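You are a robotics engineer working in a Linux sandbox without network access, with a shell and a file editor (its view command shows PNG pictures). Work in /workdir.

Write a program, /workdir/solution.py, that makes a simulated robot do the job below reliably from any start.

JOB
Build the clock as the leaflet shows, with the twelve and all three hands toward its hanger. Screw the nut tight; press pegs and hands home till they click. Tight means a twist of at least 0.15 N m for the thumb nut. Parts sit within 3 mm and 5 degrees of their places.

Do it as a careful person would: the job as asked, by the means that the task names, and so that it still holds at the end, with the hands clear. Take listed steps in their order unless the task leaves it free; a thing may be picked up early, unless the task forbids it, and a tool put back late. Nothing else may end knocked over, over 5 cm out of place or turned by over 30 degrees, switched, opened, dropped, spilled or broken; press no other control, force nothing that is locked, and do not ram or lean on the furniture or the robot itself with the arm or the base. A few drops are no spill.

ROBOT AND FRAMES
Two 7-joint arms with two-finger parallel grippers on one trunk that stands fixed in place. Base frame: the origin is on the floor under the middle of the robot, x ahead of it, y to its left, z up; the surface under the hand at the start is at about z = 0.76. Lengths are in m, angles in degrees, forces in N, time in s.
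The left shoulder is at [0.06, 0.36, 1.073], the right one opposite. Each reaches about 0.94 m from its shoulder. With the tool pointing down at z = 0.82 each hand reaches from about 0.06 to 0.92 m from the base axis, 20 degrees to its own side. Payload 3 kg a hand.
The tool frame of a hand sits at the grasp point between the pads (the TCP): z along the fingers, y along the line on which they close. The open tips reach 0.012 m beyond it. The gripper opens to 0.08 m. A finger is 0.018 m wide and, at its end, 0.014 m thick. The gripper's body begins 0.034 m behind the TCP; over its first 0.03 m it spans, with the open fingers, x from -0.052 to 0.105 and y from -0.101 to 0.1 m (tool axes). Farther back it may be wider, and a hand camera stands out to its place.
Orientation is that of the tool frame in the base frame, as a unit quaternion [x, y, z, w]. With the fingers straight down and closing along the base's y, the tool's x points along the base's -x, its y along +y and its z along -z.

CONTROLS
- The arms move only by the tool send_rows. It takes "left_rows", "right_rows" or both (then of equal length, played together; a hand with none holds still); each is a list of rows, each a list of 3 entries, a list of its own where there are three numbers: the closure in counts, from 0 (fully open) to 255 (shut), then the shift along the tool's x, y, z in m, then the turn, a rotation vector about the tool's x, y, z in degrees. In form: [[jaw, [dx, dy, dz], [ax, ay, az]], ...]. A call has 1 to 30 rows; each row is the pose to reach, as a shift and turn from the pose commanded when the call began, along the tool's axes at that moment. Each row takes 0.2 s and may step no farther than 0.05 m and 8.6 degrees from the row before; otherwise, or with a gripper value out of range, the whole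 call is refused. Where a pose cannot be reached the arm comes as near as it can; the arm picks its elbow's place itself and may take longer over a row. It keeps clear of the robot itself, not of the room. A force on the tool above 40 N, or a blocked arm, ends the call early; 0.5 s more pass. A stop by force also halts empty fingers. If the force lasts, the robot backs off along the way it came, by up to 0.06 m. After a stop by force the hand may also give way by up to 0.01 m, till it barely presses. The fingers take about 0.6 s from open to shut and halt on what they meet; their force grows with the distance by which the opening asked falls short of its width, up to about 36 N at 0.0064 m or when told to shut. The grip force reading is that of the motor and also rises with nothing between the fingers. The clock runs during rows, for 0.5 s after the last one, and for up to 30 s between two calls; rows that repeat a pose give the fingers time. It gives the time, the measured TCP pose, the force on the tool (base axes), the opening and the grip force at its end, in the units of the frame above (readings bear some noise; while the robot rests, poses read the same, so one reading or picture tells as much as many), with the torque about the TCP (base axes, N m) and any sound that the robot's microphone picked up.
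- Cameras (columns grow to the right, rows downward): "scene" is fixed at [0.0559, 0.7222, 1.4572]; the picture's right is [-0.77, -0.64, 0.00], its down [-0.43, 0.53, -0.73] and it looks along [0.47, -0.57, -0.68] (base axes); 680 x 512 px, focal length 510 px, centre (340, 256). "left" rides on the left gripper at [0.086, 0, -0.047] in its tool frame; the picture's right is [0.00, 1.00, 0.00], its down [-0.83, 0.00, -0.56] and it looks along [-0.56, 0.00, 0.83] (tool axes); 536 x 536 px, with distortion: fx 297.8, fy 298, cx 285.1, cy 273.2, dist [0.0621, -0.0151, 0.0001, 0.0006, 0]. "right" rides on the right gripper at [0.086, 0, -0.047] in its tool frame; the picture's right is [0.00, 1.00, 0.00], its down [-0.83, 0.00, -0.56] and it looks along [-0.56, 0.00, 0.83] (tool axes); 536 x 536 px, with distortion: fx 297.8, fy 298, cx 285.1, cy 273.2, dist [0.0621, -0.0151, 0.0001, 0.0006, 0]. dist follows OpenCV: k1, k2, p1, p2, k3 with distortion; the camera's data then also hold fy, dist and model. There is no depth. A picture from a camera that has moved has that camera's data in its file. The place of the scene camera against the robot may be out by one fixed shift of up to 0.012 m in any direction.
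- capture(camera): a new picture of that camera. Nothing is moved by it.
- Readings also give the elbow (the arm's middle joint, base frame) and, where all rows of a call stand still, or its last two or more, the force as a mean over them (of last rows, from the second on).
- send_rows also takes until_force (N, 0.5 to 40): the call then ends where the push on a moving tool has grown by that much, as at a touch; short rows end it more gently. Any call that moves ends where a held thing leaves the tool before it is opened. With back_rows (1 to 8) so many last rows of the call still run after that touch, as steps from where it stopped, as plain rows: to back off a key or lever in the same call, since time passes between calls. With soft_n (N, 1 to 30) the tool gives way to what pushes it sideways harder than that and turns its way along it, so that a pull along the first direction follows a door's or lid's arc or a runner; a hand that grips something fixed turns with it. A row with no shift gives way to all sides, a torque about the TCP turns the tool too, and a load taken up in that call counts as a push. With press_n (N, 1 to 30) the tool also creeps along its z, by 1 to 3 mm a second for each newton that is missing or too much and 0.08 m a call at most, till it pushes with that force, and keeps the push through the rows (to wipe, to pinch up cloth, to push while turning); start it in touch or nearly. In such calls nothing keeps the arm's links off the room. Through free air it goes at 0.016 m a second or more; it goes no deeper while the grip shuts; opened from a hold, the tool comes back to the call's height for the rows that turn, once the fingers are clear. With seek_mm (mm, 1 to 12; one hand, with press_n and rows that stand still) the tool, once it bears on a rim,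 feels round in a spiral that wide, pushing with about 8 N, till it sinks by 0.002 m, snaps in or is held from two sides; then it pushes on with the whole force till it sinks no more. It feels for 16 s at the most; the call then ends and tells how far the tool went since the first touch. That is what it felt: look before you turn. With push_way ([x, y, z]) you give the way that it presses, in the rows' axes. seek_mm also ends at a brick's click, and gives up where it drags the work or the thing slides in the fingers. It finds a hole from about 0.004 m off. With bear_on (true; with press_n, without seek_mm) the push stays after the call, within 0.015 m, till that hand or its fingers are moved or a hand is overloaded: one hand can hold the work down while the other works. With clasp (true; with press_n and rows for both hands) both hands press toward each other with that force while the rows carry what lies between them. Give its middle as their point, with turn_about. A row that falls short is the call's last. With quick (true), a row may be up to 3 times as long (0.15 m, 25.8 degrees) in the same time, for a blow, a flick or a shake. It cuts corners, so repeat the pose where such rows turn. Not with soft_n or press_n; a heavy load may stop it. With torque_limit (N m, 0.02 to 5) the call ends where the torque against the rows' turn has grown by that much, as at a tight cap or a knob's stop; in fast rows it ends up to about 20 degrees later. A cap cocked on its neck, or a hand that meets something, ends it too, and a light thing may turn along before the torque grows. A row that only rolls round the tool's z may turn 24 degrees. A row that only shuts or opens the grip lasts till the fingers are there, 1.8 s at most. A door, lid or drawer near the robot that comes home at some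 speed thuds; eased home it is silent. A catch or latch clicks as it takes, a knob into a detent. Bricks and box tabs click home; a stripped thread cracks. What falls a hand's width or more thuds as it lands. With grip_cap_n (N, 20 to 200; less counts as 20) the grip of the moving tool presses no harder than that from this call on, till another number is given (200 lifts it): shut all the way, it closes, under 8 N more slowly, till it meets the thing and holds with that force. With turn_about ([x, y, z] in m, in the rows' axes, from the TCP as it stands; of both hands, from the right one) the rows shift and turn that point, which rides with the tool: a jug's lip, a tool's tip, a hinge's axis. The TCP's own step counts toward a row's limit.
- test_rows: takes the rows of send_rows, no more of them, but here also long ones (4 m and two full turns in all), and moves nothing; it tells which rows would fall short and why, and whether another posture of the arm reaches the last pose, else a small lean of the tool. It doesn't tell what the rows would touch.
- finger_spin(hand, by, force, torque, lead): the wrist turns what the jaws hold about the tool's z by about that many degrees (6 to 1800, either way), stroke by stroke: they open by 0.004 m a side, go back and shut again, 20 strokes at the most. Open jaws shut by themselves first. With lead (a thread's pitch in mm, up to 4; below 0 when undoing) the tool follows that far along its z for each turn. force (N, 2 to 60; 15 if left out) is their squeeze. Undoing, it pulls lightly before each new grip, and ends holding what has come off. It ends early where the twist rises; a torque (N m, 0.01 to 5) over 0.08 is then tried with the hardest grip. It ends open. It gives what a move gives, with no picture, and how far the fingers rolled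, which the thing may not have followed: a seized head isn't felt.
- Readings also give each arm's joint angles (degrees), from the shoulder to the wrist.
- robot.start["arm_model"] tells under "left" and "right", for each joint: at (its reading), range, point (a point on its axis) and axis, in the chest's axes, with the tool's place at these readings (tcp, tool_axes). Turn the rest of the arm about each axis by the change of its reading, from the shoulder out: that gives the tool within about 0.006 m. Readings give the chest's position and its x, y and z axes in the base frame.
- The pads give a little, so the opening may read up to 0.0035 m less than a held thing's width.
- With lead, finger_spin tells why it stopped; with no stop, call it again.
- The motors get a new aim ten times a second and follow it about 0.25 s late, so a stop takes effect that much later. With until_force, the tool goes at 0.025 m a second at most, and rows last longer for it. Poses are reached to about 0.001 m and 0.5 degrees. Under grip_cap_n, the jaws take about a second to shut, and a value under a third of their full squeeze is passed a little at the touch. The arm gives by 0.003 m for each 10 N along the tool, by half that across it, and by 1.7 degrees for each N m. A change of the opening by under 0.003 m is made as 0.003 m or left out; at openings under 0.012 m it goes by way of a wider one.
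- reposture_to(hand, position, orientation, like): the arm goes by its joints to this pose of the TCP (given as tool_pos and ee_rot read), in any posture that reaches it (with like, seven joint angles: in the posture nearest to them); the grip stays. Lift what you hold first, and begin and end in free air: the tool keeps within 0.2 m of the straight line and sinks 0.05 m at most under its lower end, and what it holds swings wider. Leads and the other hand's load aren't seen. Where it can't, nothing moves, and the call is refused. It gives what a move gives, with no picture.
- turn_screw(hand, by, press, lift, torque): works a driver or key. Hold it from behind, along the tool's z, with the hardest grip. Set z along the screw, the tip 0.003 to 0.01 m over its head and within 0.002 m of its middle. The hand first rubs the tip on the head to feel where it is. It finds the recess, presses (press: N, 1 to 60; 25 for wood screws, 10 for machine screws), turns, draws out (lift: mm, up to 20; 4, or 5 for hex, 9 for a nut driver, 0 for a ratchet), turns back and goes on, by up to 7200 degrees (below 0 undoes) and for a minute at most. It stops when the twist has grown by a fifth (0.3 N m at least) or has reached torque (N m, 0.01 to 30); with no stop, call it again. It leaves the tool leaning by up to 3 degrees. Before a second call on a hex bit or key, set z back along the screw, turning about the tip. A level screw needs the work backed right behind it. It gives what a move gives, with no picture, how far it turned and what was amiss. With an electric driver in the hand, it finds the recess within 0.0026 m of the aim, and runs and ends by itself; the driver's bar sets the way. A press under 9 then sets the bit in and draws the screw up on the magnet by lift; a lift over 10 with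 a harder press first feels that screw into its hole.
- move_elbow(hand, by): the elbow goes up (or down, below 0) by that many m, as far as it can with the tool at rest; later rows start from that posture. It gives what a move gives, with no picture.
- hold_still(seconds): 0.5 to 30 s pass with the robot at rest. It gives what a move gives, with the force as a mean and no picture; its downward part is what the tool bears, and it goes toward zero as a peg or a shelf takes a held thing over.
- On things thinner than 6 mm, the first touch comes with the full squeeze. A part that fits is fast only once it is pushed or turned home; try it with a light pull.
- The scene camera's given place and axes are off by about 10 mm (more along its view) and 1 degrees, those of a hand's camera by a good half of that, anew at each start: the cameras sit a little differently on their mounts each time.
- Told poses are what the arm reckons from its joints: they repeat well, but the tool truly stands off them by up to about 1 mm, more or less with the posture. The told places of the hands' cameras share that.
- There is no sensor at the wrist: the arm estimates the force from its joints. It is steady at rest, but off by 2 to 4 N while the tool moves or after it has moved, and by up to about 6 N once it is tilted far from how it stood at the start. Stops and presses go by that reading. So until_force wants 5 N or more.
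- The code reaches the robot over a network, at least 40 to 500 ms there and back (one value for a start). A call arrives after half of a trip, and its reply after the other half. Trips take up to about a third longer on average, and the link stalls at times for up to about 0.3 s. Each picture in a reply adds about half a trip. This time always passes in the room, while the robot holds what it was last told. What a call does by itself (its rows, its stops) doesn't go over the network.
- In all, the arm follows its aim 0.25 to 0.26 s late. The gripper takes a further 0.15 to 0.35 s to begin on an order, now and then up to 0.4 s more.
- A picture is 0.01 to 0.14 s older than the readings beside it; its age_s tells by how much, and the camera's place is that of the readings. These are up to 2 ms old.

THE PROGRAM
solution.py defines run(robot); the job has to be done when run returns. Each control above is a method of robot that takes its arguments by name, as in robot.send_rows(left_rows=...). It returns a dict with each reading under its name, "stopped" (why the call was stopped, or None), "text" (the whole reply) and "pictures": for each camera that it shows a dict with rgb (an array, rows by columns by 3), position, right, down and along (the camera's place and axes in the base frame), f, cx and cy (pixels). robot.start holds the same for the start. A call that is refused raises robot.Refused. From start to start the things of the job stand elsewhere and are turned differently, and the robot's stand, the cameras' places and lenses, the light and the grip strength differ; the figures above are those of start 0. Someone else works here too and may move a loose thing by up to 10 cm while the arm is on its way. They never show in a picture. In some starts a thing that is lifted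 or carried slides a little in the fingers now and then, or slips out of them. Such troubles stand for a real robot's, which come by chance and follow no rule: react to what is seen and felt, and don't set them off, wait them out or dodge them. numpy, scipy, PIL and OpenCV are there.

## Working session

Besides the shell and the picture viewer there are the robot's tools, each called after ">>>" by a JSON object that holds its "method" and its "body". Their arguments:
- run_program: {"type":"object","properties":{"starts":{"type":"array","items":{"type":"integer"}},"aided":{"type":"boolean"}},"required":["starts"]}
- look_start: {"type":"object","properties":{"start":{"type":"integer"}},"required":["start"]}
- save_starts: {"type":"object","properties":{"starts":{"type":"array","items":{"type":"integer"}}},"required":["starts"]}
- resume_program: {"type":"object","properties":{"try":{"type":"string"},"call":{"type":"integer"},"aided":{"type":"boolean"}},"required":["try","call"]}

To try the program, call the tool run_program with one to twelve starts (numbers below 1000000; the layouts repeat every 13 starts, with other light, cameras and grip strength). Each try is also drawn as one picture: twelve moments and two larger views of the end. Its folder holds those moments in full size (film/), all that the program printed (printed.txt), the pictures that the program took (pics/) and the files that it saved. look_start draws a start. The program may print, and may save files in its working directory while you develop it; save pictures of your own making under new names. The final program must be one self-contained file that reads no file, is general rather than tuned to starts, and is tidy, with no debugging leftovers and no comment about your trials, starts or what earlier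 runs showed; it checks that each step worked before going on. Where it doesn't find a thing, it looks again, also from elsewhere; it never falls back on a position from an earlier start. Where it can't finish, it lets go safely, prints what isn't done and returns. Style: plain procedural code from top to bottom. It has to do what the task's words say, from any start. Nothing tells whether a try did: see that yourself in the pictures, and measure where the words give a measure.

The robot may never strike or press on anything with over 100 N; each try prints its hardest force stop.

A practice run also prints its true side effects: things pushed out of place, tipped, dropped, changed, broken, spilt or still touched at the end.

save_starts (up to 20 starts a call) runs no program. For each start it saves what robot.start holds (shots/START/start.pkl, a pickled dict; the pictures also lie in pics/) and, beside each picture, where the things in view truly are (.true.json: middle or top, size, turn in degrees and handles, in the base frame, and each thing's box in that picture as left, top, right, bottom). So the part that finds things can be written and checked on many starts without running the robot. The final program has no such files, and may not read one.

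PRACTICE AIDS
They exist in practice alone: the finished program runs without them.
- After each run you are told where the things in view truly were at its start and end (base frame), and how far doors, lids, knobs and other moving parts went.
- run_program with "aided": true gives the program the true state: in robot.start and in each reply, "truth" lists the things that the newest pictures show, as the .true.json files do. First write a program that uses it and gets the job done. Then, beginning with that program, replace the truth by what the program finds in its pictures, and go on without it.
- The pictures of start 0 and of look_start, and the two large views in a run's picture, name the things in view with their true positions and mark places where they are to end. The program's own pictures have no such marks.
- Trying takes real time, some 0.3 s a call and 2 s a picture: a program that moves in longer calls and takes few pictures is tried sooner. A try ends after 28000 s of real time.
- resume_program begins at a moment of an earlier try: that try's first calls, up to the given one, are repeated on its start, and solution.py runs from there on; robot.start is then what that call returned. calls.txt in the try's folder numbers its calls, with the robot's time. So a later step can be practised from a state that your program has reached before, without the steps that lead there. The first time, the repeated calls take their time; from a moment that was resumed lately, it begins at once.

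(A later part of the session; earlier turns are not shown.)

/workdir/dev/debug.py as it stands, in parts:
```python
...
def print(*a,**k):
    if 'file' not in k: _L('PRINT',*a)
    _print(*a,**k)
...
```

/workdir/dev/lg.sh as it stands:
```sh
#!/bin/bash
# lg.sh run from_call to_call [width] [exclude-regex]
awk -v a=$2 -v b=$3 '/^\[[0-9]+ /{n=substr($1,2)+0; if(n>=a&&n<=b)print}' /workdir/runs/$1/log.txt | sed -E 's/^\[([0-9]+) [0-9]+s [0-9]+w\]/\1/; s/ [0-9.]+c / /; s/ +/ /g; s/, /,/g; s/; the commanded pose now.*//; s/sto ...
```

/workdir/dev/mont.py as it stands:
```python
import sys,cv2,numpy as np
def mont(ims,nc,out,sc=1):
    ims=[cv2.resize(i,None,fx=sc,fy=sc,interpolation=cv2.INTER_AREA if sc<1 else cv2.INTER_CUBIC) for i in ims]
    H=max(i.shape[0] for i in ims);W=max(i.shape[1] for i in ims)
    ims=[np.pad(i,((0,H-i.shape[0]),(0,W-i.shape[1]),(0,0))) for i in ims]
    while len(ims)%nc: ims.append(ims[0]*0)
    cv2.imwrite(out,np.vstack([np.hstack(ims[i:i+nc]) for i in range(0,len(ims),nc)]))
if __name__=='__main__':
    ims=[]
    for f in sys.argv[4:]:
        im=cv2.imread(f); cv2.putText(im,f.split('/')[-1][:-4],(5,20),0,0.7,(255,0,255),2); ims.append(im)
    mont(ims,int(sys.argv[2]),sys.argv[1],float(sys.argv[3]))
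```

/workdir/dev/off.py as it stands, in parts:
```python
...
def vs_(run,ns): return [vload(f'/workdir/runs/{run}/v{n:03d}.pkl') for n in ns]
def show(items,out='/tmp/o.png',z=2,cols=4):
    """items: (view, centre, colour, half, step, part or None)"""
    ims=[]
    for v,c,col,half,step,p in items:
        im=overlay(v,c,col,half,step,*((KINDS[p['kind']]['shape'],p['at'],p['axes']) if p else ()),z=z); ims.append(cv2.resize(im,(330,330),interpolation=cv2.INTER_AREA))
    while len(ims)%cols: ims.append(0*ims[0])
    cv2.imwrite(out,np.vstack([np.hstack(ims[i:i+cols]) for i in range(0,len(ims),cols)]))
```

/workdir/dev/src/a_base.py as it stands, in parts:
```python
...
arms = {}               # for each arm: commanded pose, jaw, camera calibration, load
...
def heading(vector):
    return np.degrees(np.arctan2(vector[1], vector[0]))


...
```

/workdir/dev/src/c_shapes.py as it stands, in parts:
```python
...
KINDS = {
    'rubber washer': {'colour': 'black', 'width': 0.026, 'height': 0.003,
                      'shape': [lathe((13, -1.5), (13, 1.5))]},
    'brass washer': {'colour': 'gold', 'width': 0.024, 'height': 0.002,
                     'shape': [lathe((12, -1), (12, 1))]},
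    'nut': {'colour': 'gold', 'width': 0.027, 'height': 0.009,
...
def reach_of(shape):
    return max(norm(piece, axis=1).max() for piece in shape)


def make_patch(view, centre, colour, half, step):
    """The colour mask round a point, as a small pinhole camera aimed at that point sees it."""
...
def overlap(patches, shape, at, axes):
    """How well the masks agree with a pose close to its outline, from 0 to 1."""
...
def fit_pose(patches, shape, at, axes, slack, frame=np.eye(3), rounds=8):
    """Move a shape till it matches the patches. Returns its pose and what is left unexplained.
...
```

```bash
cd /workdir; grep -n "finger_spin" runs/028_start9/calls.txt | head -12 | cut -c1-400; for r in 028_start1 028_start12 028_start10; do echo == $r; grep -E "finger_spin|seen_on_shaft.*nut|PRINT|====|turn_to_hanger|seen_on_shaft" runs/$r/log.txt | sed -E 's/^\[([0-9]+) [0-9]+s [0-9]+w\]/\1/; s/ [0-9.]+c / /; s/ +/ /g; s/, /,/g' | cut -c1-170; done
```

```text
250:250 439.1 s finger_spin
252:252 505.8 s finger_spin
254:254 570.9 s finger_spin
256:256 635.7 s finger_spin
258:258 699.9 s finger_spin
300:300 825.8 s finger_spin
302:302 892.8 s finger_spin
304:304 958.5 s finger_spin
306:306 1023.6 s finger_spin
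308:308 1089.9 s finger_spin
348:348 1213.7 s finger_spin
350:350 1279.0 s finger_spin
== 028_start1
48 attempt v20 ==== take_stock None True
78 attempt v24 ==== spoil minute hand True
107 attempt v28 ==== spoil second hand True
136 attempt v32 ==== spoil nut True
161 seen_on_shaft v38 rubber washer b[-59.6,225.2,27.6] up1.00 hd-180.0 err[-1.1,-0.1,0.5] true yaw13 tilt0
161 attempt v38 ==== fit_washer rubber washer True
183 seen_on_shaft v43 dial b[-59.6,225.1,43.2] up1.00 hd6.9 err[-0.1,-0.2,1.1] true yaw7 tilt0
192 turn_to_hanger v44 left None
196 seen_on_shaft v46 dial b[-59.8,225.4,43.1] up1.00 hd-0.1 err[-0.4,0.1,1.0] true yaw0 tilt0
196 attempt v46 ==== fit_dial dial True
220 seen_on_shaft v52 brass washer b[-59.0,224.3,50.1] up1.00 hd139.6 err[-0.5,-0.9,2.1] true yaw38 tilt0
220 attempt v52 ==== fit_washer brass washer True
226 PRINT Setback: the nut is not where it was.
244 seen_on_shaft v61 None
272 finger_spin right {} [0.571,0.0991,0.8349] F [-0.6,0.6,0.0] gap 0.0396 ['fingers rolled: 1070.0','strokes: 7']
274 finger_spin right {} [0.5693,0.0988,0.8334] F [0.3,-1.4,0.9] gap 0.0405 ['fingers rolled: 900.0','strokes: 6']
276 finger_spin right {} [0.571,0.0991,0.8333] F [-0.8,0.1,-1.2] gap 0.0405 ['fingers rolled: 900.0','strokes: 6']
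278 finger_spin right {} [0.5706,0.0984,0.8338] F [-0.8,-0.5,-0.5] gap 0.0405 ['fingers rolled: 900.0','strokes: 6']
280 finger_spin right {} [0.57,0.0984,0.8334] F [0.0,-0.6,-0.9] gap 0.0405 ['fingers rolled: 900.0','strokes: 6']
287 seen_on_shaft v67 nut b[-59.6,224.3,55.9] up1.00 hd171.2 err[-1.1,-0.9,2.9] true yaw113 tilt180
315 PRINT Setback: the nut did not come tight.
334 seen_on_shaft v77 None
362 finger_spin right {} [0.5724,0.1,0.8343] F [-0.7,0.4,-0.3] gap 0.0396 ['fingers rolled: 1070.0','strokes: 7']
364 finger_spin right {} [0.571,0.0993,0.831] F [1.0,0.1,1.7] gap 0.0396 ['fingers rolled: 900.0','strokes: 6']
366 finger_spin right {} [0.5711,0.0984,0.8317] F [-0.1,0.1,-0.1] gap 0.0399 ['fingers rolled: 184.0','strokes: 4','stopped: the twist at the wrist rose to the torque ask
373 seen_on_shaft v85 nut b[-58.0,224.3,55.4] up1.00 hd-106.0 err[0.5,0.1,2.3] true yaw-4 tilt0
373 attempt v85 ==== screw_nut nut True
397 seen_on_shaft v91 hour hand b[-59.1,224.6,63.2] up1.00 hd11.1 err[-0.7,-0.5,0.4] true yaw11 tilt0
406 turn_to_hanger v92 right None
410 seen_on_shaft v94 hour hand b[-58.5,225.0,64.4] up1.00 hd9.7 err[-0.1,-0.7,1.8] true yaw10 tilt0
419 turn_to_hanger v95 right None
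423 seen_on_shaft v97 hour hand b[-58.4,225.6,64.4] up1.00 hd9.7 err[-0.9,-0.0,1.6] true yaw10 tilt0
432 turn_to_hanger v98 right None
436 seen_on_shaft v100 hour hand b[-58.5,225.7,64.1] up1.00 hd9.4 err[-1.0,-0.1,1.6] true yaw10 tilt0
445 turn_to_hanger v101 right None
445 PRINT Setback: the hour hand does not click home toward the hanger.
461 seen_on_shaft v108 hour hand b[-57.6,225.2,63.8] up1.00 hd10.7 err[-0.2,-0.0,1.1] true yaw10 tilt0
465 seen_on_shaft v110 hour hand b[-57.5,225.5,64.2] up1.00 hd10.6 err[-0.1,0.1,1.1] true yaw10 tilt0
474 turn_to_hanger v111 right None
478 seen_on_shaft v113 hour hand b[-57.8,225.1,63.9] up1.00 hd10.4 err[0.6,-0.3,1.0] true yaw10 tilt0
487 turn_to_hanger v114 right None
491 seen_on_shaft v116 hour hand b[-57.8,225.0,64.0] up1.00 hd10.7 err[0.6,-0.3,1.1] true yaw10 tilt0
500 turn_to_hanger v117 right None
504 seen_on_shaft v119 hour hand b[-57.7,224.8,63.8] up1.00 hd10.9 err[0.7,-0.4,0.9] true yaw10 tilt0
513 turn_to_hanger v120 right None
513 PRINT Setback: the hour hand does not click home toward the hanger.
529 seen_on_shaft v127 hour hand b[-57.9,225.3,64.0] up1.00 hd10.5 err[0.5,-0.1,1.1] true yaw10 tilt0
533 seen_on_shaft v129 hour hand b[-57.9,225.4,63.7] up1.00 hd10.7 err[0.5,0.1,1.0] true yaw10 tilt0
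542 turn_to_hanger v130 right None
546 seen_on_shaft v132 hour hand b[-58.2,225.5,64.7] up1.00 hd10.5 err[0.2,0.1,2.0] true yaw10 tilt0
555 turn_to_hanger v133 right None
559 seen_on_shaft v135 hour hand b[-57.9,225.2,63.6] up1.00 hd10.4 err[0.5,-0.2,1.0] true yaw10 tilt0
568 turn_to_hanger v136 right None
572 seen_on_shaft v138 hour hand b[-58.0,225.2,63.7] up1.00 hd10.3 err[0.4,-0.2,0.9] true yaw10 tilt0
581 turn_to_hanger v139 right None
581 PRINT Setback: the hour hand does not click home toward the hanger.
597 seen_on_shaft v146 hour hand b[-57.9,225.5,64.0] up1.00 hd10.5 err[0.5,0.1,1.2] true yaw10 tilt0
601 seen_on_shaft v148 hour hand b[-57.6,225.4,63.6] up1.00 hd10.8 err[0.8,0.2,0.6] true yaw10 tilt0
610 turn_to_hanger v149 right None
614 seen_on_shaft v151 hour hand b[-57.8,225.3,64.1] up1.00 hd10.5 err[0.6,-0.1,1.2] true yaw10 tilt0
623 turn_to_hanger v152 right None
627 seen_on_shaft v154 hour hand b[-57.7,224.9,63.4] up1.00 hd10.9 err[0.7,-0.3,0.8] true yaw10 tilt0
636 turn_to_hanger v155 right None
640 seen_on_shaft v157 hour hand b[-57.8,225.3,63.4] up1.00 hd10.5 err[0.6,-0.1,0.7] true yaw10 tilt0
649 turn_to_hanger v158 right None
649 PRINT Setback: the hour hand does not click home toward the hanger.
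649 attempt v158 ==== press_hand hour hand False
651 attempt v158 ==== draw_back None True
== 028_start12
49 attempt v20 ==== take_stock None True
79 attempt v24 ==== spoil minute hand True
97 PRINT Setback: the second hand slipped out of the fingers.
110 attempt v33 ==== spoil second hand True
140 attempt v37 ==== spoil nut True
167 seen_on_shaft v43 rubber washer b[-59.7,225.2,27.6] up1.00 hd-180.0 err[-0.2,1.4,0.6] true yaw15 tilt0
167 attempt v43 ==== fit_washer rubber washer True
189 seen_on_shaft v48 dial b[-59.1,225.7,43.0] up1.00 hd6.7 err[-0.6,0.9,0.9] true yaw7 tilt0
198 turn_to_hanger v49 left None
202 seen_on_shaft v51 dial b[-59.3,225.8,43.0] up1.00 hd-0.1 err[-0.8,1.0,0.9] true yaw0 tilt0
202 attempt v51 ==== fit_dial dial True
226 seen_on_shaft v57 brass washer b[-59.5,225.1,50.1] up1.00 hd63.2 err[-1.0,0.3,2.1] true yaw15 tilt0
226 attempt v57 ==== fit_washer brass washer True
248 finger_spin right {} [0.4701,-0.0003,0.8369] F [-0.8,-2.1,0.6] gap 0.0406 ['fingers rolled: 1090.0','strokes: 7']
250 finger_spin right {} [0.4693,-0.0007,0.835] F [1.4,-2.4,1.0] gap 0.0395 ['fingers rolled: 900.0','strokes: 6']
252 finger_spin right {} [0.4688,-0.0001,0.8333] F [-1.7,1.4,1.7] gap 0.0396 ['fingers rolled: 900.0','strokes: 6']
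254 finger_spin right {} [0.4696,-0.0003,0.8316] F [-0.9,-1.6,-1.8] gap 0.0408 ['fingers rolled: 890.0','strokes: 6']
256 finger_spin right {} [0.4687,0.0001,0.8317] F [-0.3,-1.0,1.8] gap 0.0408 ['fingers rolled: 900.0','strokes: 6']
264 seen_on_shaft v63 nut b[-60.2,225.0,55.5] up1.00 hd-74.7 err[-0.8,0.2,2.5] true yaw163 tilt180
294 PRINT Setback: the nut did not come tight.
313 seen_on_shaft v73 None
334 finger_spin right {} [0.4698,-0.0005,0.8348] F [-0.4,-0.2,0.9] gap 0.0396 ['fingers rolled: 1090.0','strokes: 7']
336 finger_spin right {} [0.4699,0.0001,0.8302] F [0.9,-0.5,1.4] gap 0.0408 ['fingers rolled: 900.0','strokes: 6']
338 finger_spin right {} [0.4694,0.0002,0.8331] F [0.9,-0.5,-1.1] gap 0.0399 ['fingers rolled: 141.0','strokes: 3','stopped: the twist at the wrist rose to the torque ask
345 seen_on_shaft v79 nut b[-60.8,225.1,55.7] up1.00 hd134.6 err[-1.3,0.3,2.7] true yaw-151 tilt0
345 attempt v79 ==== screw_nut nut True
371 seen_on_shaft v85 hour hand b[-60.0,225.1,63.7] up1.00 hd11.6
380 turn_to_hanger v86 right None
384 seen_on_shaft v88 hour hand b[-58.8,225.1,63.2] up1.00 hd12.0
393 turn_to_hanger v89 right None
397 seen_on_shaft v91 hour hand b[-59.0,225.2,63.7] up1.00 hd11.7
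406 turn_to_hanger v92 right None
410 seen_on_shaft v94 hour hand b[-59.0,225.1,63.9] up1.00 hd11.6
419 turn_to_hanger v95 right None
419 PRINT Setback: the hour hand does not click home toward the hanger.
435 seen_on_shaft v102 hour hand b[-59.3,224.5,64.7] up1.00 hd12.5
439 seen_on_shaft v104 hour hand b[-59.6,224.6,64.8] up1.00 hd12.5
448 turn_to_hanger v105 right None
452 seen_on_shaft v107 hour hand b[-59.0,224.4,64.1] up1.00 hd12.9
461 turn_to_hanger v108 right None
465 seen_on_shaft v110 hour hand b[-58.9,224.3,64.3] up1.00 hd12.9
474 turn_to_hanger v111 right None
478 seen_on_shaft v113 hour hand b[-59.4,223.7,63.9] up1.00 hd13.4
487 turn_to_hanger v114 right None
487 PRINT Setback: the hour hand does not click home toward the hanger.
503 seen_on_shaft v121 hour hand b[-59.3,223.8,64.3] up1.00 hd12.6
507 seen_on_shaft v123 hour hand b[-59.5,224.3,64.6] up1.00 hd12.6
516 turn_to_hanger v124 right None
520 seen_on_shaft v126 hour hand b[-59.8,224.5,64.9] up1.00 hd12.9
529 turn_to_hanger v127 right None
533 seen_on_shaft v129 hour hand b[-59.5,224.4,64.6] up1.00 hd13.0
542 turn_to_hanger v130 right None
546 seen_on_shaft v132 hour hand b[-59.9,224.4,64.5] up1.00 hd12.7
555 turn_to_hanger v133 right None
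555 PRINT Setback: the hour hand does not click home toward the hanger.
571 seen_on_shaft v140 hour hand b[-59.5,224.8,63.8] up1.00 hd12.6
575 seen_on_shaft v142 hour hand b[-59.9,224.5,63.3] up1.00 hd12.2
584 turn_to_hanger v143 right None
588 seen_on_shaft v145 hour hand b[-60.5,224.8,64.5] up1.00 hd12.8
597 turn_to_hanger v146 right None
601 seen_on_shaft v148 hour hand b[-60.4,225.0,64.5] up1.00 hd12.7
610 turn_to_hanger v149 right None
614 seen_on_shaft v151 hour hand b[-60.7,224.9,65.0] up1.00 hd12.7
623 turn_to_hanger v152 right None
623 PRINT Setback: the hour hand does not click home toward the hanger.
623 attempt v152 ==== press_hand hour hand False
625 attempt v152 ==== draw_back None True
== 028_start10
49 attempt v20 ==== take_stock None True
79 attempt v24 ==== spoil minute hand True
90 PRINT Setback: the second hand slipped out of the fingers.
103 attempt v31 ==== spoil second hand True
137 attempt v36 ==== spoil nut True
164 seen_on_shaft v42 rubber washer b[-59.8,224.7,27.7] up1.00 hd-180.0 err[0.2,-0.5,0.7] true yaw30 tilt0
164 attempt v42 ==== fit_washer rubber washer True
189 seen_on_shaft v47 dial b[-61.2,223.3,43.6] up1.00 hd6.8 err[-1.2,-0.8,0.6] true yaw7 tilt0
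198 turn_to_hanger v48 left None
202 seen_on_shaft v50 dial b[-61.3,222.7,43.2] up1.00 hd-0.6 err[-1.3,-1.4,0.2] true yaw-1 tilt0
202 attempt v50 ==== fit_dial dial True
226 seen_on_shaft v56 brass washer b[-60.2,224.4,50.2] up1.00 hd-11.9 err[-0.2,-0.8,1.2] true yaw30 tilt0
226 attempt v56 ==== fit_washer brass washer True
246 finger_spin right {} [0.5195,0.0485,0.8343] F [-0.1,0.5,0.7] gap 0.0407 ['fingers rolled: 1080.0','strokes: 7']
248 finger_spin right {} [0.5194,0.0492,0.8328] F [-1.6,-1.8,-0.1] gap 0.0399 ['fingers rolled: 900.0','strokes: 6']
250 finger_spin right {} [0.5185,0.0489,0.8327] F [1.3,-1.7,1.0] gap 0.0395 ['fingers rolled: 900.0','strokes: 6']
252 finger_spin right {} [0.5193,0.0487,0.8326] F [0.2,0.5,1.9] gap 0.0395 ['fingers rolled: 900.0','strokes: 6']
254 finger_spin right {} [0.5194,0.0487,0.8335] F [0.6,0.3,-1.3] gap 0.0399 ['fingers rolled: 900.0','strokes: 6']
262 seen_on_shaft v62 nut b[-61.1,223.8,56.4] up1.00 hd-36.9 err[-0.1,-0.3,2.4] true yaw41 tilt180
291 PRINT Setback: the nut did not come tight.
310 seen_on_shaft v72 None
329 finger_spin right {} [0.5192,0.0493,0.8354] F [-0.9,-0.1,1.2] gap 0.0399 ['fingers rolled: 1080.0','strokes: 7']
331 finger_spin right {} [0.5192,0.0495,0.831] F [0.5,0.1,0.7] gap 0.0399 ['fingers rolled: 801.0','strokes: 7','stopped: the twist at the wrist rose to the torque asked 
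337 seen_on_shaft v78 nut b[-61.0,224.8,56.5] up1.00 hd-44.9 err[-1.0,-0.4,2.5] true yaw-154 tilt0
337 attempt v78 ==== screw_nut nut True
365 seen_on_shaft v84 hour hand b[-61.1,225.0,64.8] up1.00 hd10.5
374 turn_to_hanger v85 right None
378 seen_on_shaft v87 hour hand b[-61.1,225.8,63.9] up1.00 hd10.0
387 turn_to_hanger v88 right None
391 seen_on_shaft v90 hour hand b[-60.9,225.9,63.8] up1.00 hd10.2
400 turn_to_hanger v91 right None
404 seen_on_shaft v93 hour hand b[-60.6,225.8,63.9] up1.00 hd10.0
413 turn_to_hanger v94 right None
413 PRINT Setback: the hour hand does not click home toward the hanger.
429 seen_on_shaft v101 hour hand b[-59.8,225.7,63.6] up1.00 hd11.0
433 seen_on_shaft v103 hour hand b[-59.9,225.8,64.8] up1.00 hd11.3
442 turn_to_hanger v104 right None
446 seen_on_shaft v106 hour hand b[-59.9,225.3,63.6] up1.00 hd11.6
455 turn_to_hanger v107 right None
459 seen_on_shaft v109 hour hand b[-59.5,225.5,63.0] up1.00 hd11.5
468 turn_to_hanger v110 right None
472 seen_on_shaft v112 hour hand b[-60.4,225.3,63.9] up1.00 hd11.8
481 turn_to_hanger v113 right None
481 PRINT Setback: the hour hand does not click home toward the hanger.
497 seen_on_shaft v120 hour hand b[-59.8,225.5,63.6] up1.00 hd11.1
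501 seen_on_shaft v122 hour hand b[-59.6,225.7,63.9] up1.00 hd11.0
510 turn_to_hanger v123 right None
514 seen_on_shaft v125 hour hand b[-59.9,225.4,63.4] up1.00 hd11.4
523 turn_to_hanger v126 right None
527 seen_on_shaft v128 hour hand b[-60.1,225.4,63.6] up1.00 hd11.6
536 turn_to_hanger v129 right None
540 seen_on_shaft v131 hour hand b[-59.7,225.2,62.9] up1.00 hd11.8
549 turn_to_hanger v132 right None
549 PRINT Setback: the hour hand does not click home toward the hanger.
565 seen_on_shaft v139 hour hand b[-59.6,224.8,63.9] up1.00 hd1.8
569 seen_on_shaft v141 hour hand b[-59.8,225.1,64.3] up1.00 hd1.9
569 attempt v141 ==== press_hand hour hand True
667 PRINT Setback: the minute hand does not come to lie the right way up.
684 seen_on_shaft v162 None
782 PRINT Setback: the minute hand does not come to lie the right way up.
799 seen_on_shaft v183 None
882 seen_on_shaft v198 minute hand b[-61.6,224.6,72.6] up1.00 hd-10.9
891 turn_to_hanger v199 right None
895 seen_on_shaft v201 minute hand b[-61.2,224.7,73.8] up1.00 hd-9.9
904 turn_to_hanger v202 right None
908 seen_on_shaft v204 minute hand b[-61.2,224.4,73.3] up1.00 hd-10.0
917 turn_to_hanger v205 right None
921 seen_on_shaft v207 minute hand b[-61.1,224.6,73.3] up1.00 hd-10.4
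930 turn_to_hanger v208 right None
930 PRINT Setback: the minute hand does not click home toward the hanger.
947 seen_on_shaft v215 minute hand b[-60.3,224.6,73.6] up1.00 hd-10.4
951 seen_on_shaft v217 minute hand b[-60.3,224.6,72.8] up1.00 hd-10.4
960 turn_to_hanger v218 right None
964 seen_on_shaft v220 minute hand b[-60.3,224.6,73.9] up1.00 hd-10.9
973 turn_to_hanger v221 right None
977 seen_on_shaft v223 minute hand b[-60.0,224.7,73.3] up1.00 hd-10.7
986 turn_to_hanger v224 right None
990 seen_on_shaft v226 minute hand b[-60.3,225.0,73.6] up1.00 hd-11.0
999 turn_to_hanger v227 right None
999 PRINT Setback: the minute hand does not click home toward the hanger.
999 attempt v227 ==== press_hand minute hand False
1001 attempt v227 ==== draw_back None True
```

```bash
cd /workdir; dev/lg.sh 028_start10 49 80 200 "locate_shaft|prior|TOUCH" | head -20; echo; dev/lg.sh 028_start10 570 667 170 "locate_shaft|prior|TOUCH|step_aside" | head -60
```

```text
49 survey v20 
49 locate_hanger v20 True -0.55
49 attempt v20 ==== take_stock None True
49 plan_grip v20 right fit c1.3 [133,0,0] b[-164.2,-29.5,15.6] w0.015 o0.023
51 look_again v21 minute hand b[-163.0,-29.4,4.2] up1.00 hd-24.8 q0.93 n1
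51 plan_grip v21 right fit c0.7 [133,0,0] b[-163.0,-29.4,14.7] w0.015 o0.023
54 look_again v22 minute hand b[-162.8,-29.5,6.0] up1.00 hd-24.5 q0.90 n2
54 plan_grip v22 right fit c0.6 [133,0,0] b[-162.8,-29.5,16.5] w0.015 o0.023
58 pick_up v22 right fit gap 0.0129
64 see_load v23 right hold[0.0,0.0,12.5] ax[ 0. -0. -1.] minute hand b[-0.5,52.2,160.0] up0.00 hd-0.4
71 hand_over v24 right left
72 step_aside v24 right True
79 put_down v24 left None
79 attempt v24 ==== spoil minute hand True
79 plan_grip v24 left fit c1.1 [-139,0,0] b[-161.1,589.1,14.7] w0.013 o0.021

571 look_again v142 minute hand b[56.0,138.5,4.2] up-0.99 hd-52.0 q0.91 n1
571 plan_grip v142 right shift c8.3 [-44,6,-1] b[56.6,137.7,14.7] w0.015 o0.023
574 look_again v143 minute hand b[56.1,138.7,6.2] up-0.99 hd-52.2 q0.89 n2
574 plan_grip v143 right shift c7.7 [-45,6,-1] b[56.7,138.0,15.1] w0.015 o0.023
578 pick_up v143 right shift gap 0.0141
583 put_down v143 right None
583 plan_grip v143 right shift c7.6 [-45,0,0] b[55.0,140.0,13.5] w0.015 o0.023
585 look_again v144 minute hand b[55.9,139.8,4.5] up-0.99 hd-52.2 q0.92 n1
585 plan_grip v144 right shift c8.3 [-45,6,-1] b[56.6,138.9,15.0] w0.015 o0.023
588 look_again v145 minute hand b[55.9,139.6,5.8] up-0.99 hd-52.1 q0.91 n2
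588 plan_grip v145 right shift c7.7 [-45,6,-1] b[56.5,138.9,14.7] w0.015 o0.023
592 pick_up v145 right shift gap 0.0137
597 put_down v145 right None
597 plan_grip v145 right shift c7.6 [-45,0,0] b[55.0,140.0,13.5] w0.015 o0.023
599 look_again v146 minute hand b[55.4,138.4,4.2] up-0.99 hd-51.8 q0.92 n1
599 plan_grip v146 right shift c8.3 [-44,6,-1] b[56.1,137.5,14.6] w0.015 o0.023
602 look_again v147 minute hand b[55.4,138.3,5.2] up-0.99 hd-51.7 q0.91 n2
602 plan_grip v147 right shift c7.7 [-44,6,-1] b[56.0,137.6,14.1] w0.015 o0.023
606 pick_up v147 right shift gap 0.0141
611 put_down v147 right None
611 plan_grip v147 right shift c7.6 [-44,0,0] b[55.0,140.0,13.5] w0.015 o0.023
613 look_again v148 minute hand b[54.3,141.0,4.4] up-0.99 hd-52.0 q0.92 n1
613 plan_grip v148 right shift c8.3 [-44,6,-1] b[54.9,140.1,14.9] w0.015 o0.023
616 look_again v149 minute hand b[54.2,140.9,5.3] up-0.99 hd-52.0 q0.91 n2
616 plan_grip v149 right shift c7.7 [-44,6,-1] b[54.8,140.2,14.3] w0.015 o0.023
620 pick_up v149 right shift gap 0.0137
625 put_down v149 right None
625 plan_grip v149 right shift c7.6 [-44,0,0] b[55.0,140.0,13.5] w0.015 o0.023
627 look_again v150 minute hand b[54.3,140.0,4.4] up-0.99 hd-51.7 q0.92 n1
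627 plan_grip v150 right shift c8.3 [-44,6,-1] b[55.0,139.1,14.9] w0.015 o0.023
630 look_again v151 minute hand b[54.5,140.3,5.5] up-0.99 hd-51.8 q0.86 n2
630 plan_grip v151 right shift c7.7 [-44,6,-1] b[55.0,139.6,14.5] w0.015 o0.023
634 pick_up v151 right shift gap 0.0141
639 put_down v151 right None
639 plan_grip v151 right shift c7.6 [-44,0,0] b[55.0,140.0,13.5] w0.015 o0.023
641 look_again v152 minute hand b[55.0,138.0,4.3] up-0.99 hd-49.1 q0.92 n1
641 plan_grip v152 right shift c8.3 [-42,6,-1] b[55.8,137.2,14.8] w0.015 o0.023
644 look_again v153 minute hand b[54.9,138.9,7.1] up-0.99 hd-49.3 q0.83 n2
644 plan_grip v153 right shift c7.7 [-42,6,-1] b[55.5,138.2,16.1] w0.015 o0.023
648 pick_up v153 right shift gap 0.0137
653 put_down v153 right None
653 plan_grip v153 right shift c7.6 [-42,0,0] b[55.0,140.0,13.5] w0.015 o0.023
655 look_again v154 minute hand b[55.1,139.0,4.1] up-0.99 hd-48.9 q0.92 n1
655 plan_grip v154 right shift c8.3 [-41,6,-1] b[55.8,138.1,14.5] w0.015 o0.023
658 look_again v155 minute hand b[55.0,138.7,4.5] up-0.99 hd-48.8 q0.90 n2
658 plan_grip v155 right shift c8.3 [-41,6,-1] b[55.7,137.9,15.0] w0.015 o0.023
662 pick_up v155 right shift gap 0.0137
667 put_down v155 right None
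667 PRINT Setback: the minute hand does not come to lie the right way up.
```

```bash
cd /workdir; for r in 027_start1 027_start12 027_start6; do echo == $r; grep -E "hand b|snap|press_n" runs/$r/log.txt | grep -v look_again | grep -v "^   " | tail -22 | sed -E 's/^\[([0-9]+) [0-9]+s [0-9]+w\]/\1/; s/ [0-9.]+c / /; s/ +/ /g; s/, /,/g; s/stopped in row ([0-9]+) \([a-z]+ hand\): the force on the tool changed by as much as was asked[^"]*/TOUCH/' | cut -c1-190; done
```

```text
== 027_start1
189 send_rows left {'press_n': 22,'seek_mm': 3} [0.6439,0.1004,0.8183] F [-0.4,0.7,1.5] gap 0.0129 ['the left tool went since the first touch: [-0.0002,0.0002,-0.0079]','heard: snap','stoppe
210 send_rows right {'press_n': 22,'seek_mm': 3} [0.6327,0.0647,0.8183] F [-1.4,-1.3,2.3] gap 0.0129 ['the right tool went since the first touch: [-0.0023,0.0002,-0.0072]','heard: snap','sto
225 prior right hold[0.0,0.0,10.5] ax[ 0. 0. -1.] hour hand b[-55.8,224.8,108.3] up1.00 hd0.5 err[0.5,0.3,1.1] true yaw0 tilt0
225 see_load v54 right hold[-0.0,-0.1,10.2] ax[-0. -0. -1.] hour hand b[-55.8,224.9,108.5] up1.00 hd0.1 err[0.4,0.2,1.5] true yaw0 tilt0
231 send_rows right {'press_n': 22} [0.5718,0.0996,0.8427] F [-5.6,-6.5,21.9] gap 0.0132 ['heard: snap']
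237 seen_on_shaft v57 hour hand b[-57.0,224.9,65.0] up1.00 hd2.0 err[-0.7,-0.1,2.8] true yaw1 tilt0
249 prior right hold[0.0,0.0,10.5] ax[-0. 0. -1.] minute hand b[-58.2,224.6,107.9] up1.00 hd0.2
249 see_load v60 right hold[0.3,-0.1,8.5] ax[-0.07 -0. -1. ] minute hand b[-57.9,224.5,109.9] up1.00 hd-1.0
255 send_rows right {'press_n': 22} [0.5712,0.0997,0.8488] F [-4.9,-6.6,22.7] gap 0.0135 ['heard: snap']
261 seen_on_shaft v63 minute hand b[-57.3,225.2,73.2] up1.00 hd2.0
274 prior left hold[0.0,0.0,9.0] ax[ 0. 0. -1.] second hand b[-57.1,225.1,108.1] up1.00 hd0.6
274 see_load v66 left hold[-0.2,-0.2,9.4] ax[ 0. -0. -1.] second hand b[-57.1,225.3,107.8] up1.00 hd0.8
280 send_rows left {'press_n': 22} [0.5708,0.0995,0.8622] F [-6.3,4.6,22.0] gap 0.0117 ['heard: snap']
286 seen_on_shaft v69 second hand b[-57.1,225.4,83.5] up1.00 hd0.4
== 027_start12
193 send_rows left {'press_n': 22,'seek_mm': 3} [0.5405,0.0001,0.8181] F [-0.8,0.2,2.6] gap 0.0127 ['the left tool went since the first touch: [-0.0003,0.0,-0.0081]','heard: snap','stopped i
217 send_rows right {'press_n': 22,'seek_mm': 3} [0.5333,-0.0348,0.8219] F [-0.1,-0.3,4.4] gap 0.0125 ['the right tool went since the first touch: [-0.0004,0.0004,-0.0058]','heard: snap','st
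232 prior right hold[0.0,0.0,10.5] ax[-0. -0. -1.] hour hand b[-59.1,223.8,108.1] up1.00 hd-0.3
232 see_load v52 right hold[0.2,0.1,9.7] ax[-0.02 0. -1. ] hour hand b[-58.9,223.8,108.9] up1.00 hd0.3
238 send_rows right {'press_n': 9,'seek_mm': 2} [0.4704,0.0002,0.8451] F [-0.4,0.0,2.4] gap 0.0131 ['the right tool went since the first touch: [0.0002,0.001,-0.0082]','stopped in row 3 (rig
240 send_rows right {'press_n': 22} [0.4708,0.0002,0.8431] F [-5.9,-7.0,22.8] gap 0.0131 ['heard: snap']
246 seen_on_shaft v55 hour hand b[-59.9,224.6,63.9] up1.00 hd-0.6
258 prior right hold[0.0,0.0,10.5] ax[ 0. 0. -1.] minute hand b[-60.0,224.5,107.6] up1.00 hd-0.7
258 see_load v58 right hold[0.5,0.1,9.4] ax[-0.1 0. -0.99] minute hand b[-59.4,224.6,108.7] up0.99 hd2.4
264 send_rows right {'press_n': 22} [0.4699,-0.0001,0.853] F [-2.8,-3.9,22.0] gap 0.0131 ['heard: snap']
270 seen_on_shaft v61 minute hand b[-59.2,224.0,74.4] up1.00 hd-2.8
326 prior right hold[0.0,0.0,9.0] ax[-0. 0. -1.] second hand b[-60.7,223.5,108.1] up1.00 hd-0.6
326 see_load v84 right hold[0.1,0.0,9.3] ax[-0.01 0. -1. ] second hand b[-60.6,223.5,107.9] up1.00 hd-0.2
332 send_rows right {'press_n': 9,'seek_mm': 2} [0.4707,0.0015,0.8641] F [0.0,-1.1,3.8] gap 0.0118 ['the right tool went since the first touch: [0.0015,0.0027,-0.0038]','stopped in row 3 (ri
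334 send_rows right {'press_n': 22} [0.4709,0.001,0.8624] F [-5.0,-8.9,22.9] gap 0.0118 ['heard: snap']
340 seen_on_shaft v87 second hand b[-59.2,225.4,84.5] up1.00 hd-0.1
== 027_start6
180 send_rows right {'press_n': 22,'seek_mm': 3} [0.6422,0.0993,0.8209] F [-0.6,0.9,5.0] gap 0.0126 ['the right tool went since the first touch: [-0.0002,-0.0001,-0.0056]','heard: snap','sto
221 send_rows right {'press_n': 22,'seek_mm': 3} [0.6333,0.0636,0.8216] F [0.7,-0.9,4.8] gap 0.0126 ['the right tool went since the first touch: [-0.0001,-0.0001,-0.0055]','heard: snap','sto
236 prior right hold[0.0,0.0,10.5] ax[-0. -0. -1.] hour hand b[-56.8,225.8,107.7] up1.00 hd0.6
236 see_load v50 right hold[0.4,0.2,10.0] ax[-0. 0. -1.] hour hand b[-56.4,225.8,108.3] up1.00 hd2.8
242 send_rows right {'press_n': 9,'seek_mm': 2} [0.5714,0.0996,0.8449] F [0.2,-0.1,3.5] gap 0.0129 ['the right tool went since the first touch: [0.0009,-0.0016,-0.0082]','stopped in row 3 (r
244 send_rows right {'press_n': 22} [0.5714,0.1001,0.8437] F [-8.8,-7.0,22.7] gap 0.0129 ['heard: snap']
250 seen_on_shaft v53 hour hand b[-55.4,226.0,64.2] up1.00 hd0.5
330 prior right hold[0.0,0.0,10.5] ax[ 0. 0. -1.] minute hand b[-54.7,224.8,107.9] up1.00 hd0.3
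330 see_load v87 right hold[0.5,0.1,9.0] ax[-0.06 -0. -1. ] minute hand b[-54.3,224.5,109.4] up1.00 hd-0.8
336 send_rows right {'press_n': 9,'seek_mm': 2} [0.5678,0.0987,0.8611] F [1.7,0.1,1.3] gap 0.0133 ['the right tool went since the first touch: [-0.0023,-0.003,-0.0001]','stopped in row 3 (ri
338 send_rows right {'press_n': 9,'seek_mm': 2} [0.5689,0.0996,0.8518] F [1.4,1.4,2.6] gap 0.0133 ['the right tool went since the first touch: [0.0008,0.0009,-0.0094]','heard: snap','stopped
345 seen_on_shaft v90 minute hand b[-56.8,225.8,73.8] up1.00 hd1.1
358 prior left hold[0.0,0.0,9.0] ax[-0. 0. -1.] second hand b[-56.7,226.2,107.8] up1.00 hd0.5
358 see_load v93 left hold[-0.1,-0.1,9.0] ax[ 0.03 -0. -1. ] second hand b[-56.8,226.4,107.9] up1.00 hd2.2
364 send_rows left {'press_n': 22} [0.5693,0.0994,0.8617] F [-3.8,3.4,21.8] gap 0.0115 ['heard: snap']
370 seen_on_shaft v96 second hand b[-57.3,225.8,83.8] up1.00 hd-0.3
```

```bash
cd /workdir; cat dev/off.py; cat dev/src/b_camera.py | sed -n 1,143p
```

```text
import glob,pickle,os,time,sys
from mont import mont
for f in sorted(glob.glob('/workdir/dev/src/*.py')): exec(compile(open(f).read(),f,'exec'))
np.set_printoptions(suppress=True,precision=4,linewidth=170)
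def load(f): return pickle.load(open(f,'rb'))
class Fake:
    class Refused(Exception): pass
    def capture(s,camera): return {'pictures':{camera:s.pic},'text':''}
fake=Fake(); _st=load('/workdir/shots/0/start.pkl')
robot_state.update(clicks=0,robot=fake,readings=dict(_st),model=_st['arm_model'],chest_at=np.array(_st['chest position']),chest_axes=np.array(_st['chest axes']).T)
for h in ARMS:
    M=tool_pose(h)[1].T@told_axes(_st['pictures'][h]); c=np.load(f'/tmp/c_{h}.npy')
    arms[h]={'mount':M,'calibration':np.r_[M@c[:3],np.degrees(M@c[3:])],'balance':np.ones(3,np.float32),'load':None,'offset':np.array([-.0004,-.0002,-.0022]) if h=='right' else np.array([0,0,.0006])}
arms['right']['calibration']=np.r_[np.array([2.17,-3.26,1.84])/1000,.1,.21,-.23]; arms['left']['calibration']=np.r_[np.array([-9.27,-2.97,9.95])/1000,-.32,-.14,.38]
board.update(at=np.array([.4797,-.125,.7685]),axes=np.eye(3))
def load_view(f,h):
    pic=load(f); fake.pic=pic; r=robot_state['readings']; r[h+'_tool_pos']=pic['tcp']; r[h+'_finger_gap']=pic.get('gap',0.08)
    v=look(h); v['truth']=pic.get('truth'); return v
def wb(v,box):
    r0,r1,c0,c1=box; m=np.median(v['rgb'][r0:r1,c0:c1].reshape(-1,3),0); arms[v['arm']]['balance']=(m[1]/m).astype(np.float32)
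def overlay(view,centre,colour,half,step,shape=None,at=None,axes=None,z=3):
    p=make_patch(view,centre,colour,half,step)
    c,_=sample(view,plane_points(centre,np.c_[p['axes'][:,1],p['axes'][:,0]],half,step))
    im=cv2.resize(np.clip(c[...,::-1],0,255).astype(np.uint8),None,fx=z,fy=z,interpolation=cv2.INTER_CUBIC)
    def cont(m,col):
        cs,_=cv2.findContours((cv2.resize(m.astype(np.float32),None,fx=z,fy=z)>0.5).astype(np.uint8),cv2.RETR_LIST,cv2.CHAIN_APPROX_NONE); cv2.drawContours(im,cs,-1,col,1)
    cont(p['mask'],(255,255,0))
    if shape is not None: cont(silhouette(p,shape,at,axes),(255,0,255))
    return im

def vload(f):
    """load a vNNN.pkl view of the debug build and restore the state"""
    d=load(f); rgb=cv2.imdecode(d['png'],1)[...,::-1]
    for h in ARMS: arms[h]=d['arms'][h]; robot_state['readings'][h+'_joint angles']=d['joints'][h]
    board.clear(); board.update(d['board']); parts[:]=d['parts']
    v={k:d[k] for k in ('arm','at','axes','focal','centre','warp','gap','truth','n')}
    v['raw']=rgb; v['rgb']=cv2.GaussianBlur(rgb.astype(np.float32),(0,0),0.7); v['open']=beside_fingers(v)
    robot_state['readings'][v['arm']+'_finger_gap']=v['gap']
    return v
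def vs_(run,ns): return [vload(f'/workdir/runs/{run}/v{n:03d}.pkl') for n in ns]
def show(items,out='/tmp/o.png',z=2,cols=4):
    """items: (view, centre, colour, half, step, part or None)"""
    ims=[]
    for v,c,col,half,step,p in items:
        im=overlay(v,c,col,half,step,*((KINDS[p['kind']]['shape'],p['at'],p['axes']) if p else ()),z=z); ims.append(cv2.resize(im,(330,330),interpolation=cv2.INTER_AREA))
    while len(ims)%cols: ims.append(0*ims[0])
    cv2.imwrite(out,np.vstack([np.hstack(ims[i:i+cols]) for i in range(0,len(ims),cols)]))


# ---------------------------------------------------------------- cameras

CAMERA_AT = np.array([0.086, 0, -0.047])


def told_axes(picture):
    left, _, right = np.linalg.svd(np.transpose([picture['right'], picture['down'], picture['along']]))
    return left @ right


def look(arm):
    """Take a picture with this arm's camera. Its told place also gives the settled tool pose."""
    state = arms[arm]
    picture = call('capture', camera=arm)['pictures'][arm]
    state['axes'] = told_axes(picture) @ state['mount'].T
    state['at'] = picture['position'] - state['axes'] @ CAMERA_AT - state['offset']
    view = {'arm': arm, 'at': state['at'], 'axes': state['axes'],
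            'rgb': cv2.GaussianBlur(picture['rgb'].astype(np.float32), (0, 0), 0.7),
            'focal': np.array([picture['f'], picture.get('fy', picture['f'])]),
            'centre': np.array([picture['cx'], picture['cy']]),
            'warp': np.array(picture.get('dist', np.zeros(5))),
            'gap': float(reading(arm, 'finger_gap'))}
    view['open'] = beside_fingers(view)
    return view


def camera_pose(view, calibration=None):
    """Where the camera was; the calibration is a shift and a turn from its told mount."""
    state = arms[view['arm']]
    calibration = state['calibration'] if calibration is None else calibration
    return (view['at'] + view['axes'] @ (CAMERA_AT + calibration[:3]),
            view['axes'] @ turn(calibration[3:], 1) @ state['mount'])


def project(view, points, calibration=None):
    eye, axes = camera_pose(view, calibration)
    local = (points - eye) @ axes
    depth = np.maximum(local[..., 2], 1e-3)
    x, y = np.clip(local[..., 0] / depth, -1.5, 1.5), np.clip(local[..., 1] / depth, -1.5, 1.5)
    k1, k2, p1, p2, k3 = view['warp']
    r2 = x * x + y * y
    radial = 1 + r2 * (k1 + r2 * (k2 + r2 * k3))
    bent = np.stack([x * radial + 2 * p1 * x * y + p2 * (r2 + 2 * x * x),
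                     y * radial + p1 * (r2 + 2 * y * y) + 2 * p2 * x * y], -1)
    return bent * view['focal'] + view['centre']


def beside_fingers(view):
    """A mask of the picture that is 0 where the gripper's own fingers are."""
    mask = np.ones(view['rgb'].shape[:2], np.uint8)
    inner = view['gap'] / 2
    pad = grid_points([-0.0095, 0.0095], [inner, inner + 0.016], [-0.014, 0.012])
    knuckle = np.r_[grid_points([-0.012, 0.012], [inner + 0.004, inner + 0.019], [-0.004]),
                    grid_points([-0.016, 0.016], [inner + 0.002, inner + 0.034], [-0.034, -0.06])]
    for side in (-1, 1):
        for piece in (pad, knuckle):
            corners = project(view, view['at'] + (piece * [1, side, 1]) @ view['axes'].T)
            cv2.fillConvexPoly(mask, cv2.convexHull(np.round(corners).astype(np.int32)), 0)
    return mask


def sample(view, points):
    """White-balanced colours at a grid of points, and whether each point is in sight."""
    pixels = project(view, points).astype(np.float32)
    colours = cv2.remap(view['rgb'], pixels, None, cv2.INTER_LINEAR, borderMode=cv2.BORDER_REPLICATE)
    seen = cv2.remap(view['open'], pixels, None, cv2.INTER_NEAREST) > 0
    return colours * arms[view['arm']]['balance'], seen


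def plane_points(centre, axes, half, step):
    """A grid in the plane of the first two axes: rows run along the first one."""
    rows, columns = (np.arange(-round(h / step), round(h / step) + 1) * step
                     for h in np.broadcast_to(half, 2))
    return centre + rows[:, None, None] * axes[:, 0] + columns[None, :, None] * axes[:, 1]


def tints(colours):
    """Log brightness, and how much redder than green and greener than blue."""
    red, green, blue = np.moveaxis(np.log(colours + 8), -1, 0)
    return green, red - green, green - blue


def ramp(values, low, high):
    return np.clip((values - low) / (high - low), 0, 1)


def disc(radius):
    size = 2 * int(round(radius)) + 1
    return cv2.getStructuringElement(cv2.MORPH_ELLIPSE, (size, size))


def colour_mask(colours, seen, colour, step):
    """How much each sample looks like a part of this colour, from 0 to 1."""
    light, redness, yellowness = tints(colours)
    if colour == 'gold':
        mask = ramp(yellowness - np.abs(redness), 0.1, 0.42) * ramp(colours[..., 0] - colours[..., 2], 12, 28)
    elif colour == 'red':
        mask = ramp(redness - 1.5 * np.abs(yellowness), 0.17, 0.5)
    elif colour == 'blue':
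        mask = ramp(-yellowness, 0.25, 0.55)
    else:
        # Shadows are dark too, but they keep the mat's green.
        size = 2 * int(0.017 / step) + 1
        shade = cv2.morphologyEx(light, cv2.MORPH_CLOSE, np.ones((size, size), np.uint8)) - light
        not_green = cv2.GaussianBlur(np.clip(redness - yellowness, -0.1, 0.15), (0, 0), 1)
        mask = (ramp(shade * (1 + 4 * not_green), 0.5, 1) * ramp(redness + yellowness, 0.4, 0.25)
                * ramp(-yellowness, 0.45, 0.3))
    mask = (mask * seen).astype(np.float32)
    if colour != 'black':
        # A glint has no colour, but lies between coloured sides.
        bridged = cv2.morphologyEx(mask, cv2.MORPH_CLOSE, disc(0.0025 / step))
        mask = np.where(colours.max(-1) > 215, bridged, mask)
    return mask


def fill_holes(mask):
    solid = mask > 0.5
    return np.where(ndimage.binary_erosion(ndimage.binary_fill_holes(solid), iterations=2), 1, mask)


def blobs(mask, points, smallest, largest, step):
    """The middles of the round blobs in a mask whose diameter lies in this range."""
    count, labels, stats, _ = cv2.connectedComponentsWithStats(mask.astype(np.uint8))
    found = []
    for label in range(1, count):
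        diameter = 2 * np.sqrt(stats[label, cv2.CC_STAT_AREA] / np.pi) * step
        span = stats[label, 2:4].max() * step
        if smallest < diameter < largest and span < 1.15 * diameter + step:
            found.append(points[labels == label].mean(0))
    return found


def dark_spots(view, centre, axes, half):
    """The peg holes that show in a light, flat face."""
    step = 0.0004
    points = plane_points(centre, axes, half, step)
    colours, seen = sample(view, points)
    light = colours.mean(-1)
    size = 2 * int(0.008 / step) + 1
    face = cv2.morphologyEx(light, cv2.MORPH_CLOSE, np.ones((size, size), np.uint8))
    return blobs((light < 0.63 * face) | ~seen, points, 0.004, 0.0085, step)
```

```bash
cd /workdir/dev; cat > t5.py <<'E'
exec(open('off.py').read())
items=[]
for run,n in (('027_start12',58),('027_start1',60),('027_start6',87),('027_start6',50),('027_start6',93),('027_start12',52)):
    v=vs_(run,[n])[0]; arm=v['arm']; l=arms[arm]['load']; k=KINDS[l['kind']]
    at,axes=v['at']+v['axes']@l['at'],v['axes']@l['axes']
    p=[make_patch(v,at,k['colour'],reach_of(k['shape'])*0.8+0.008,0.0005)]
    out=[]
    for sl in ([0.0005,0.0003,0.001,0,2,5],[0.0005,0.0003,0.001,0,0,5]):
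        a,R,left=fit_pose(p,k['shape'],at,axes,sl,v['axes'])
        out.append(f"hd{heading(R[:,0]):.1f} tilt{np.degrees(np.arcsin(R[2,0])):.1f} left{left:.1f} q{overlap(p,k['shape'],a,R):.2f}")
    print(run,n,l['kind'],f"prior{heading(axes[:,0]):.1f}",out, 'blade in tool',l['axes'][:,0].round(2))
    items.append((v,at,k['colour'],0.075,0.0005,{'kind':l['kind'],'at':at,'axes':axes}))
show(items,cols=3)
im=cv2.imread('/tmp/o.png'); cv2.imwrite('/tmp/o.png',cv2.resize(im,None,fx=1.3,fy=1.3))
E
python t5.py
```

```text
027_start12 58 minute hand prior-0.7 ['hd2.4 tilt5.4 left663.8 q0.90', 'hd0.0 tilt-0.1 left702.2 q0.84'] blade in tool [0.92 0.38 0.  ]
027_start1 60 minute hand prior0.2 ['hd-0.3 tilt1.9 left668.8 q0.89', 'hd0.5 tilt0.0 left674.9 q0.89'] blade in tool [ 0.92 -0.38 -0.  ]
027_start6 87 minute hand prior0.3 ['hd-1.1 tilt3.4 left717.6 q0.87', 'hd0.8 tilt-0.0 left732.6 q0.85'] blade in tool [ 0.92 -0.38  0.  ]
027_start6 50 hour hand prior0.6 ['hd2.7 tilt0.3 left124.2 q0.90', 'hd2.6 tilt0.2 left124.3 q0.89'] blade in tool [ 0.92  0.38 -0.  ]
027_start6 93 second hand prior0.5 ['hd2.2 tilt-1.8 left120.5 q0.86', 'hd1.1 tilt-0.1 left120.6 q0.86'] blade in tool [ 0.92 -0.38 -0.  ]
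027_start12 52 hour hand prior-0.3 ['hd0.3 tilt1.2 left129.3 q0.87', 'hd-0.1 tilt0.0 left129.6 q0.87'] blade in tool [ 0.92  0.38 -0.  ]
```

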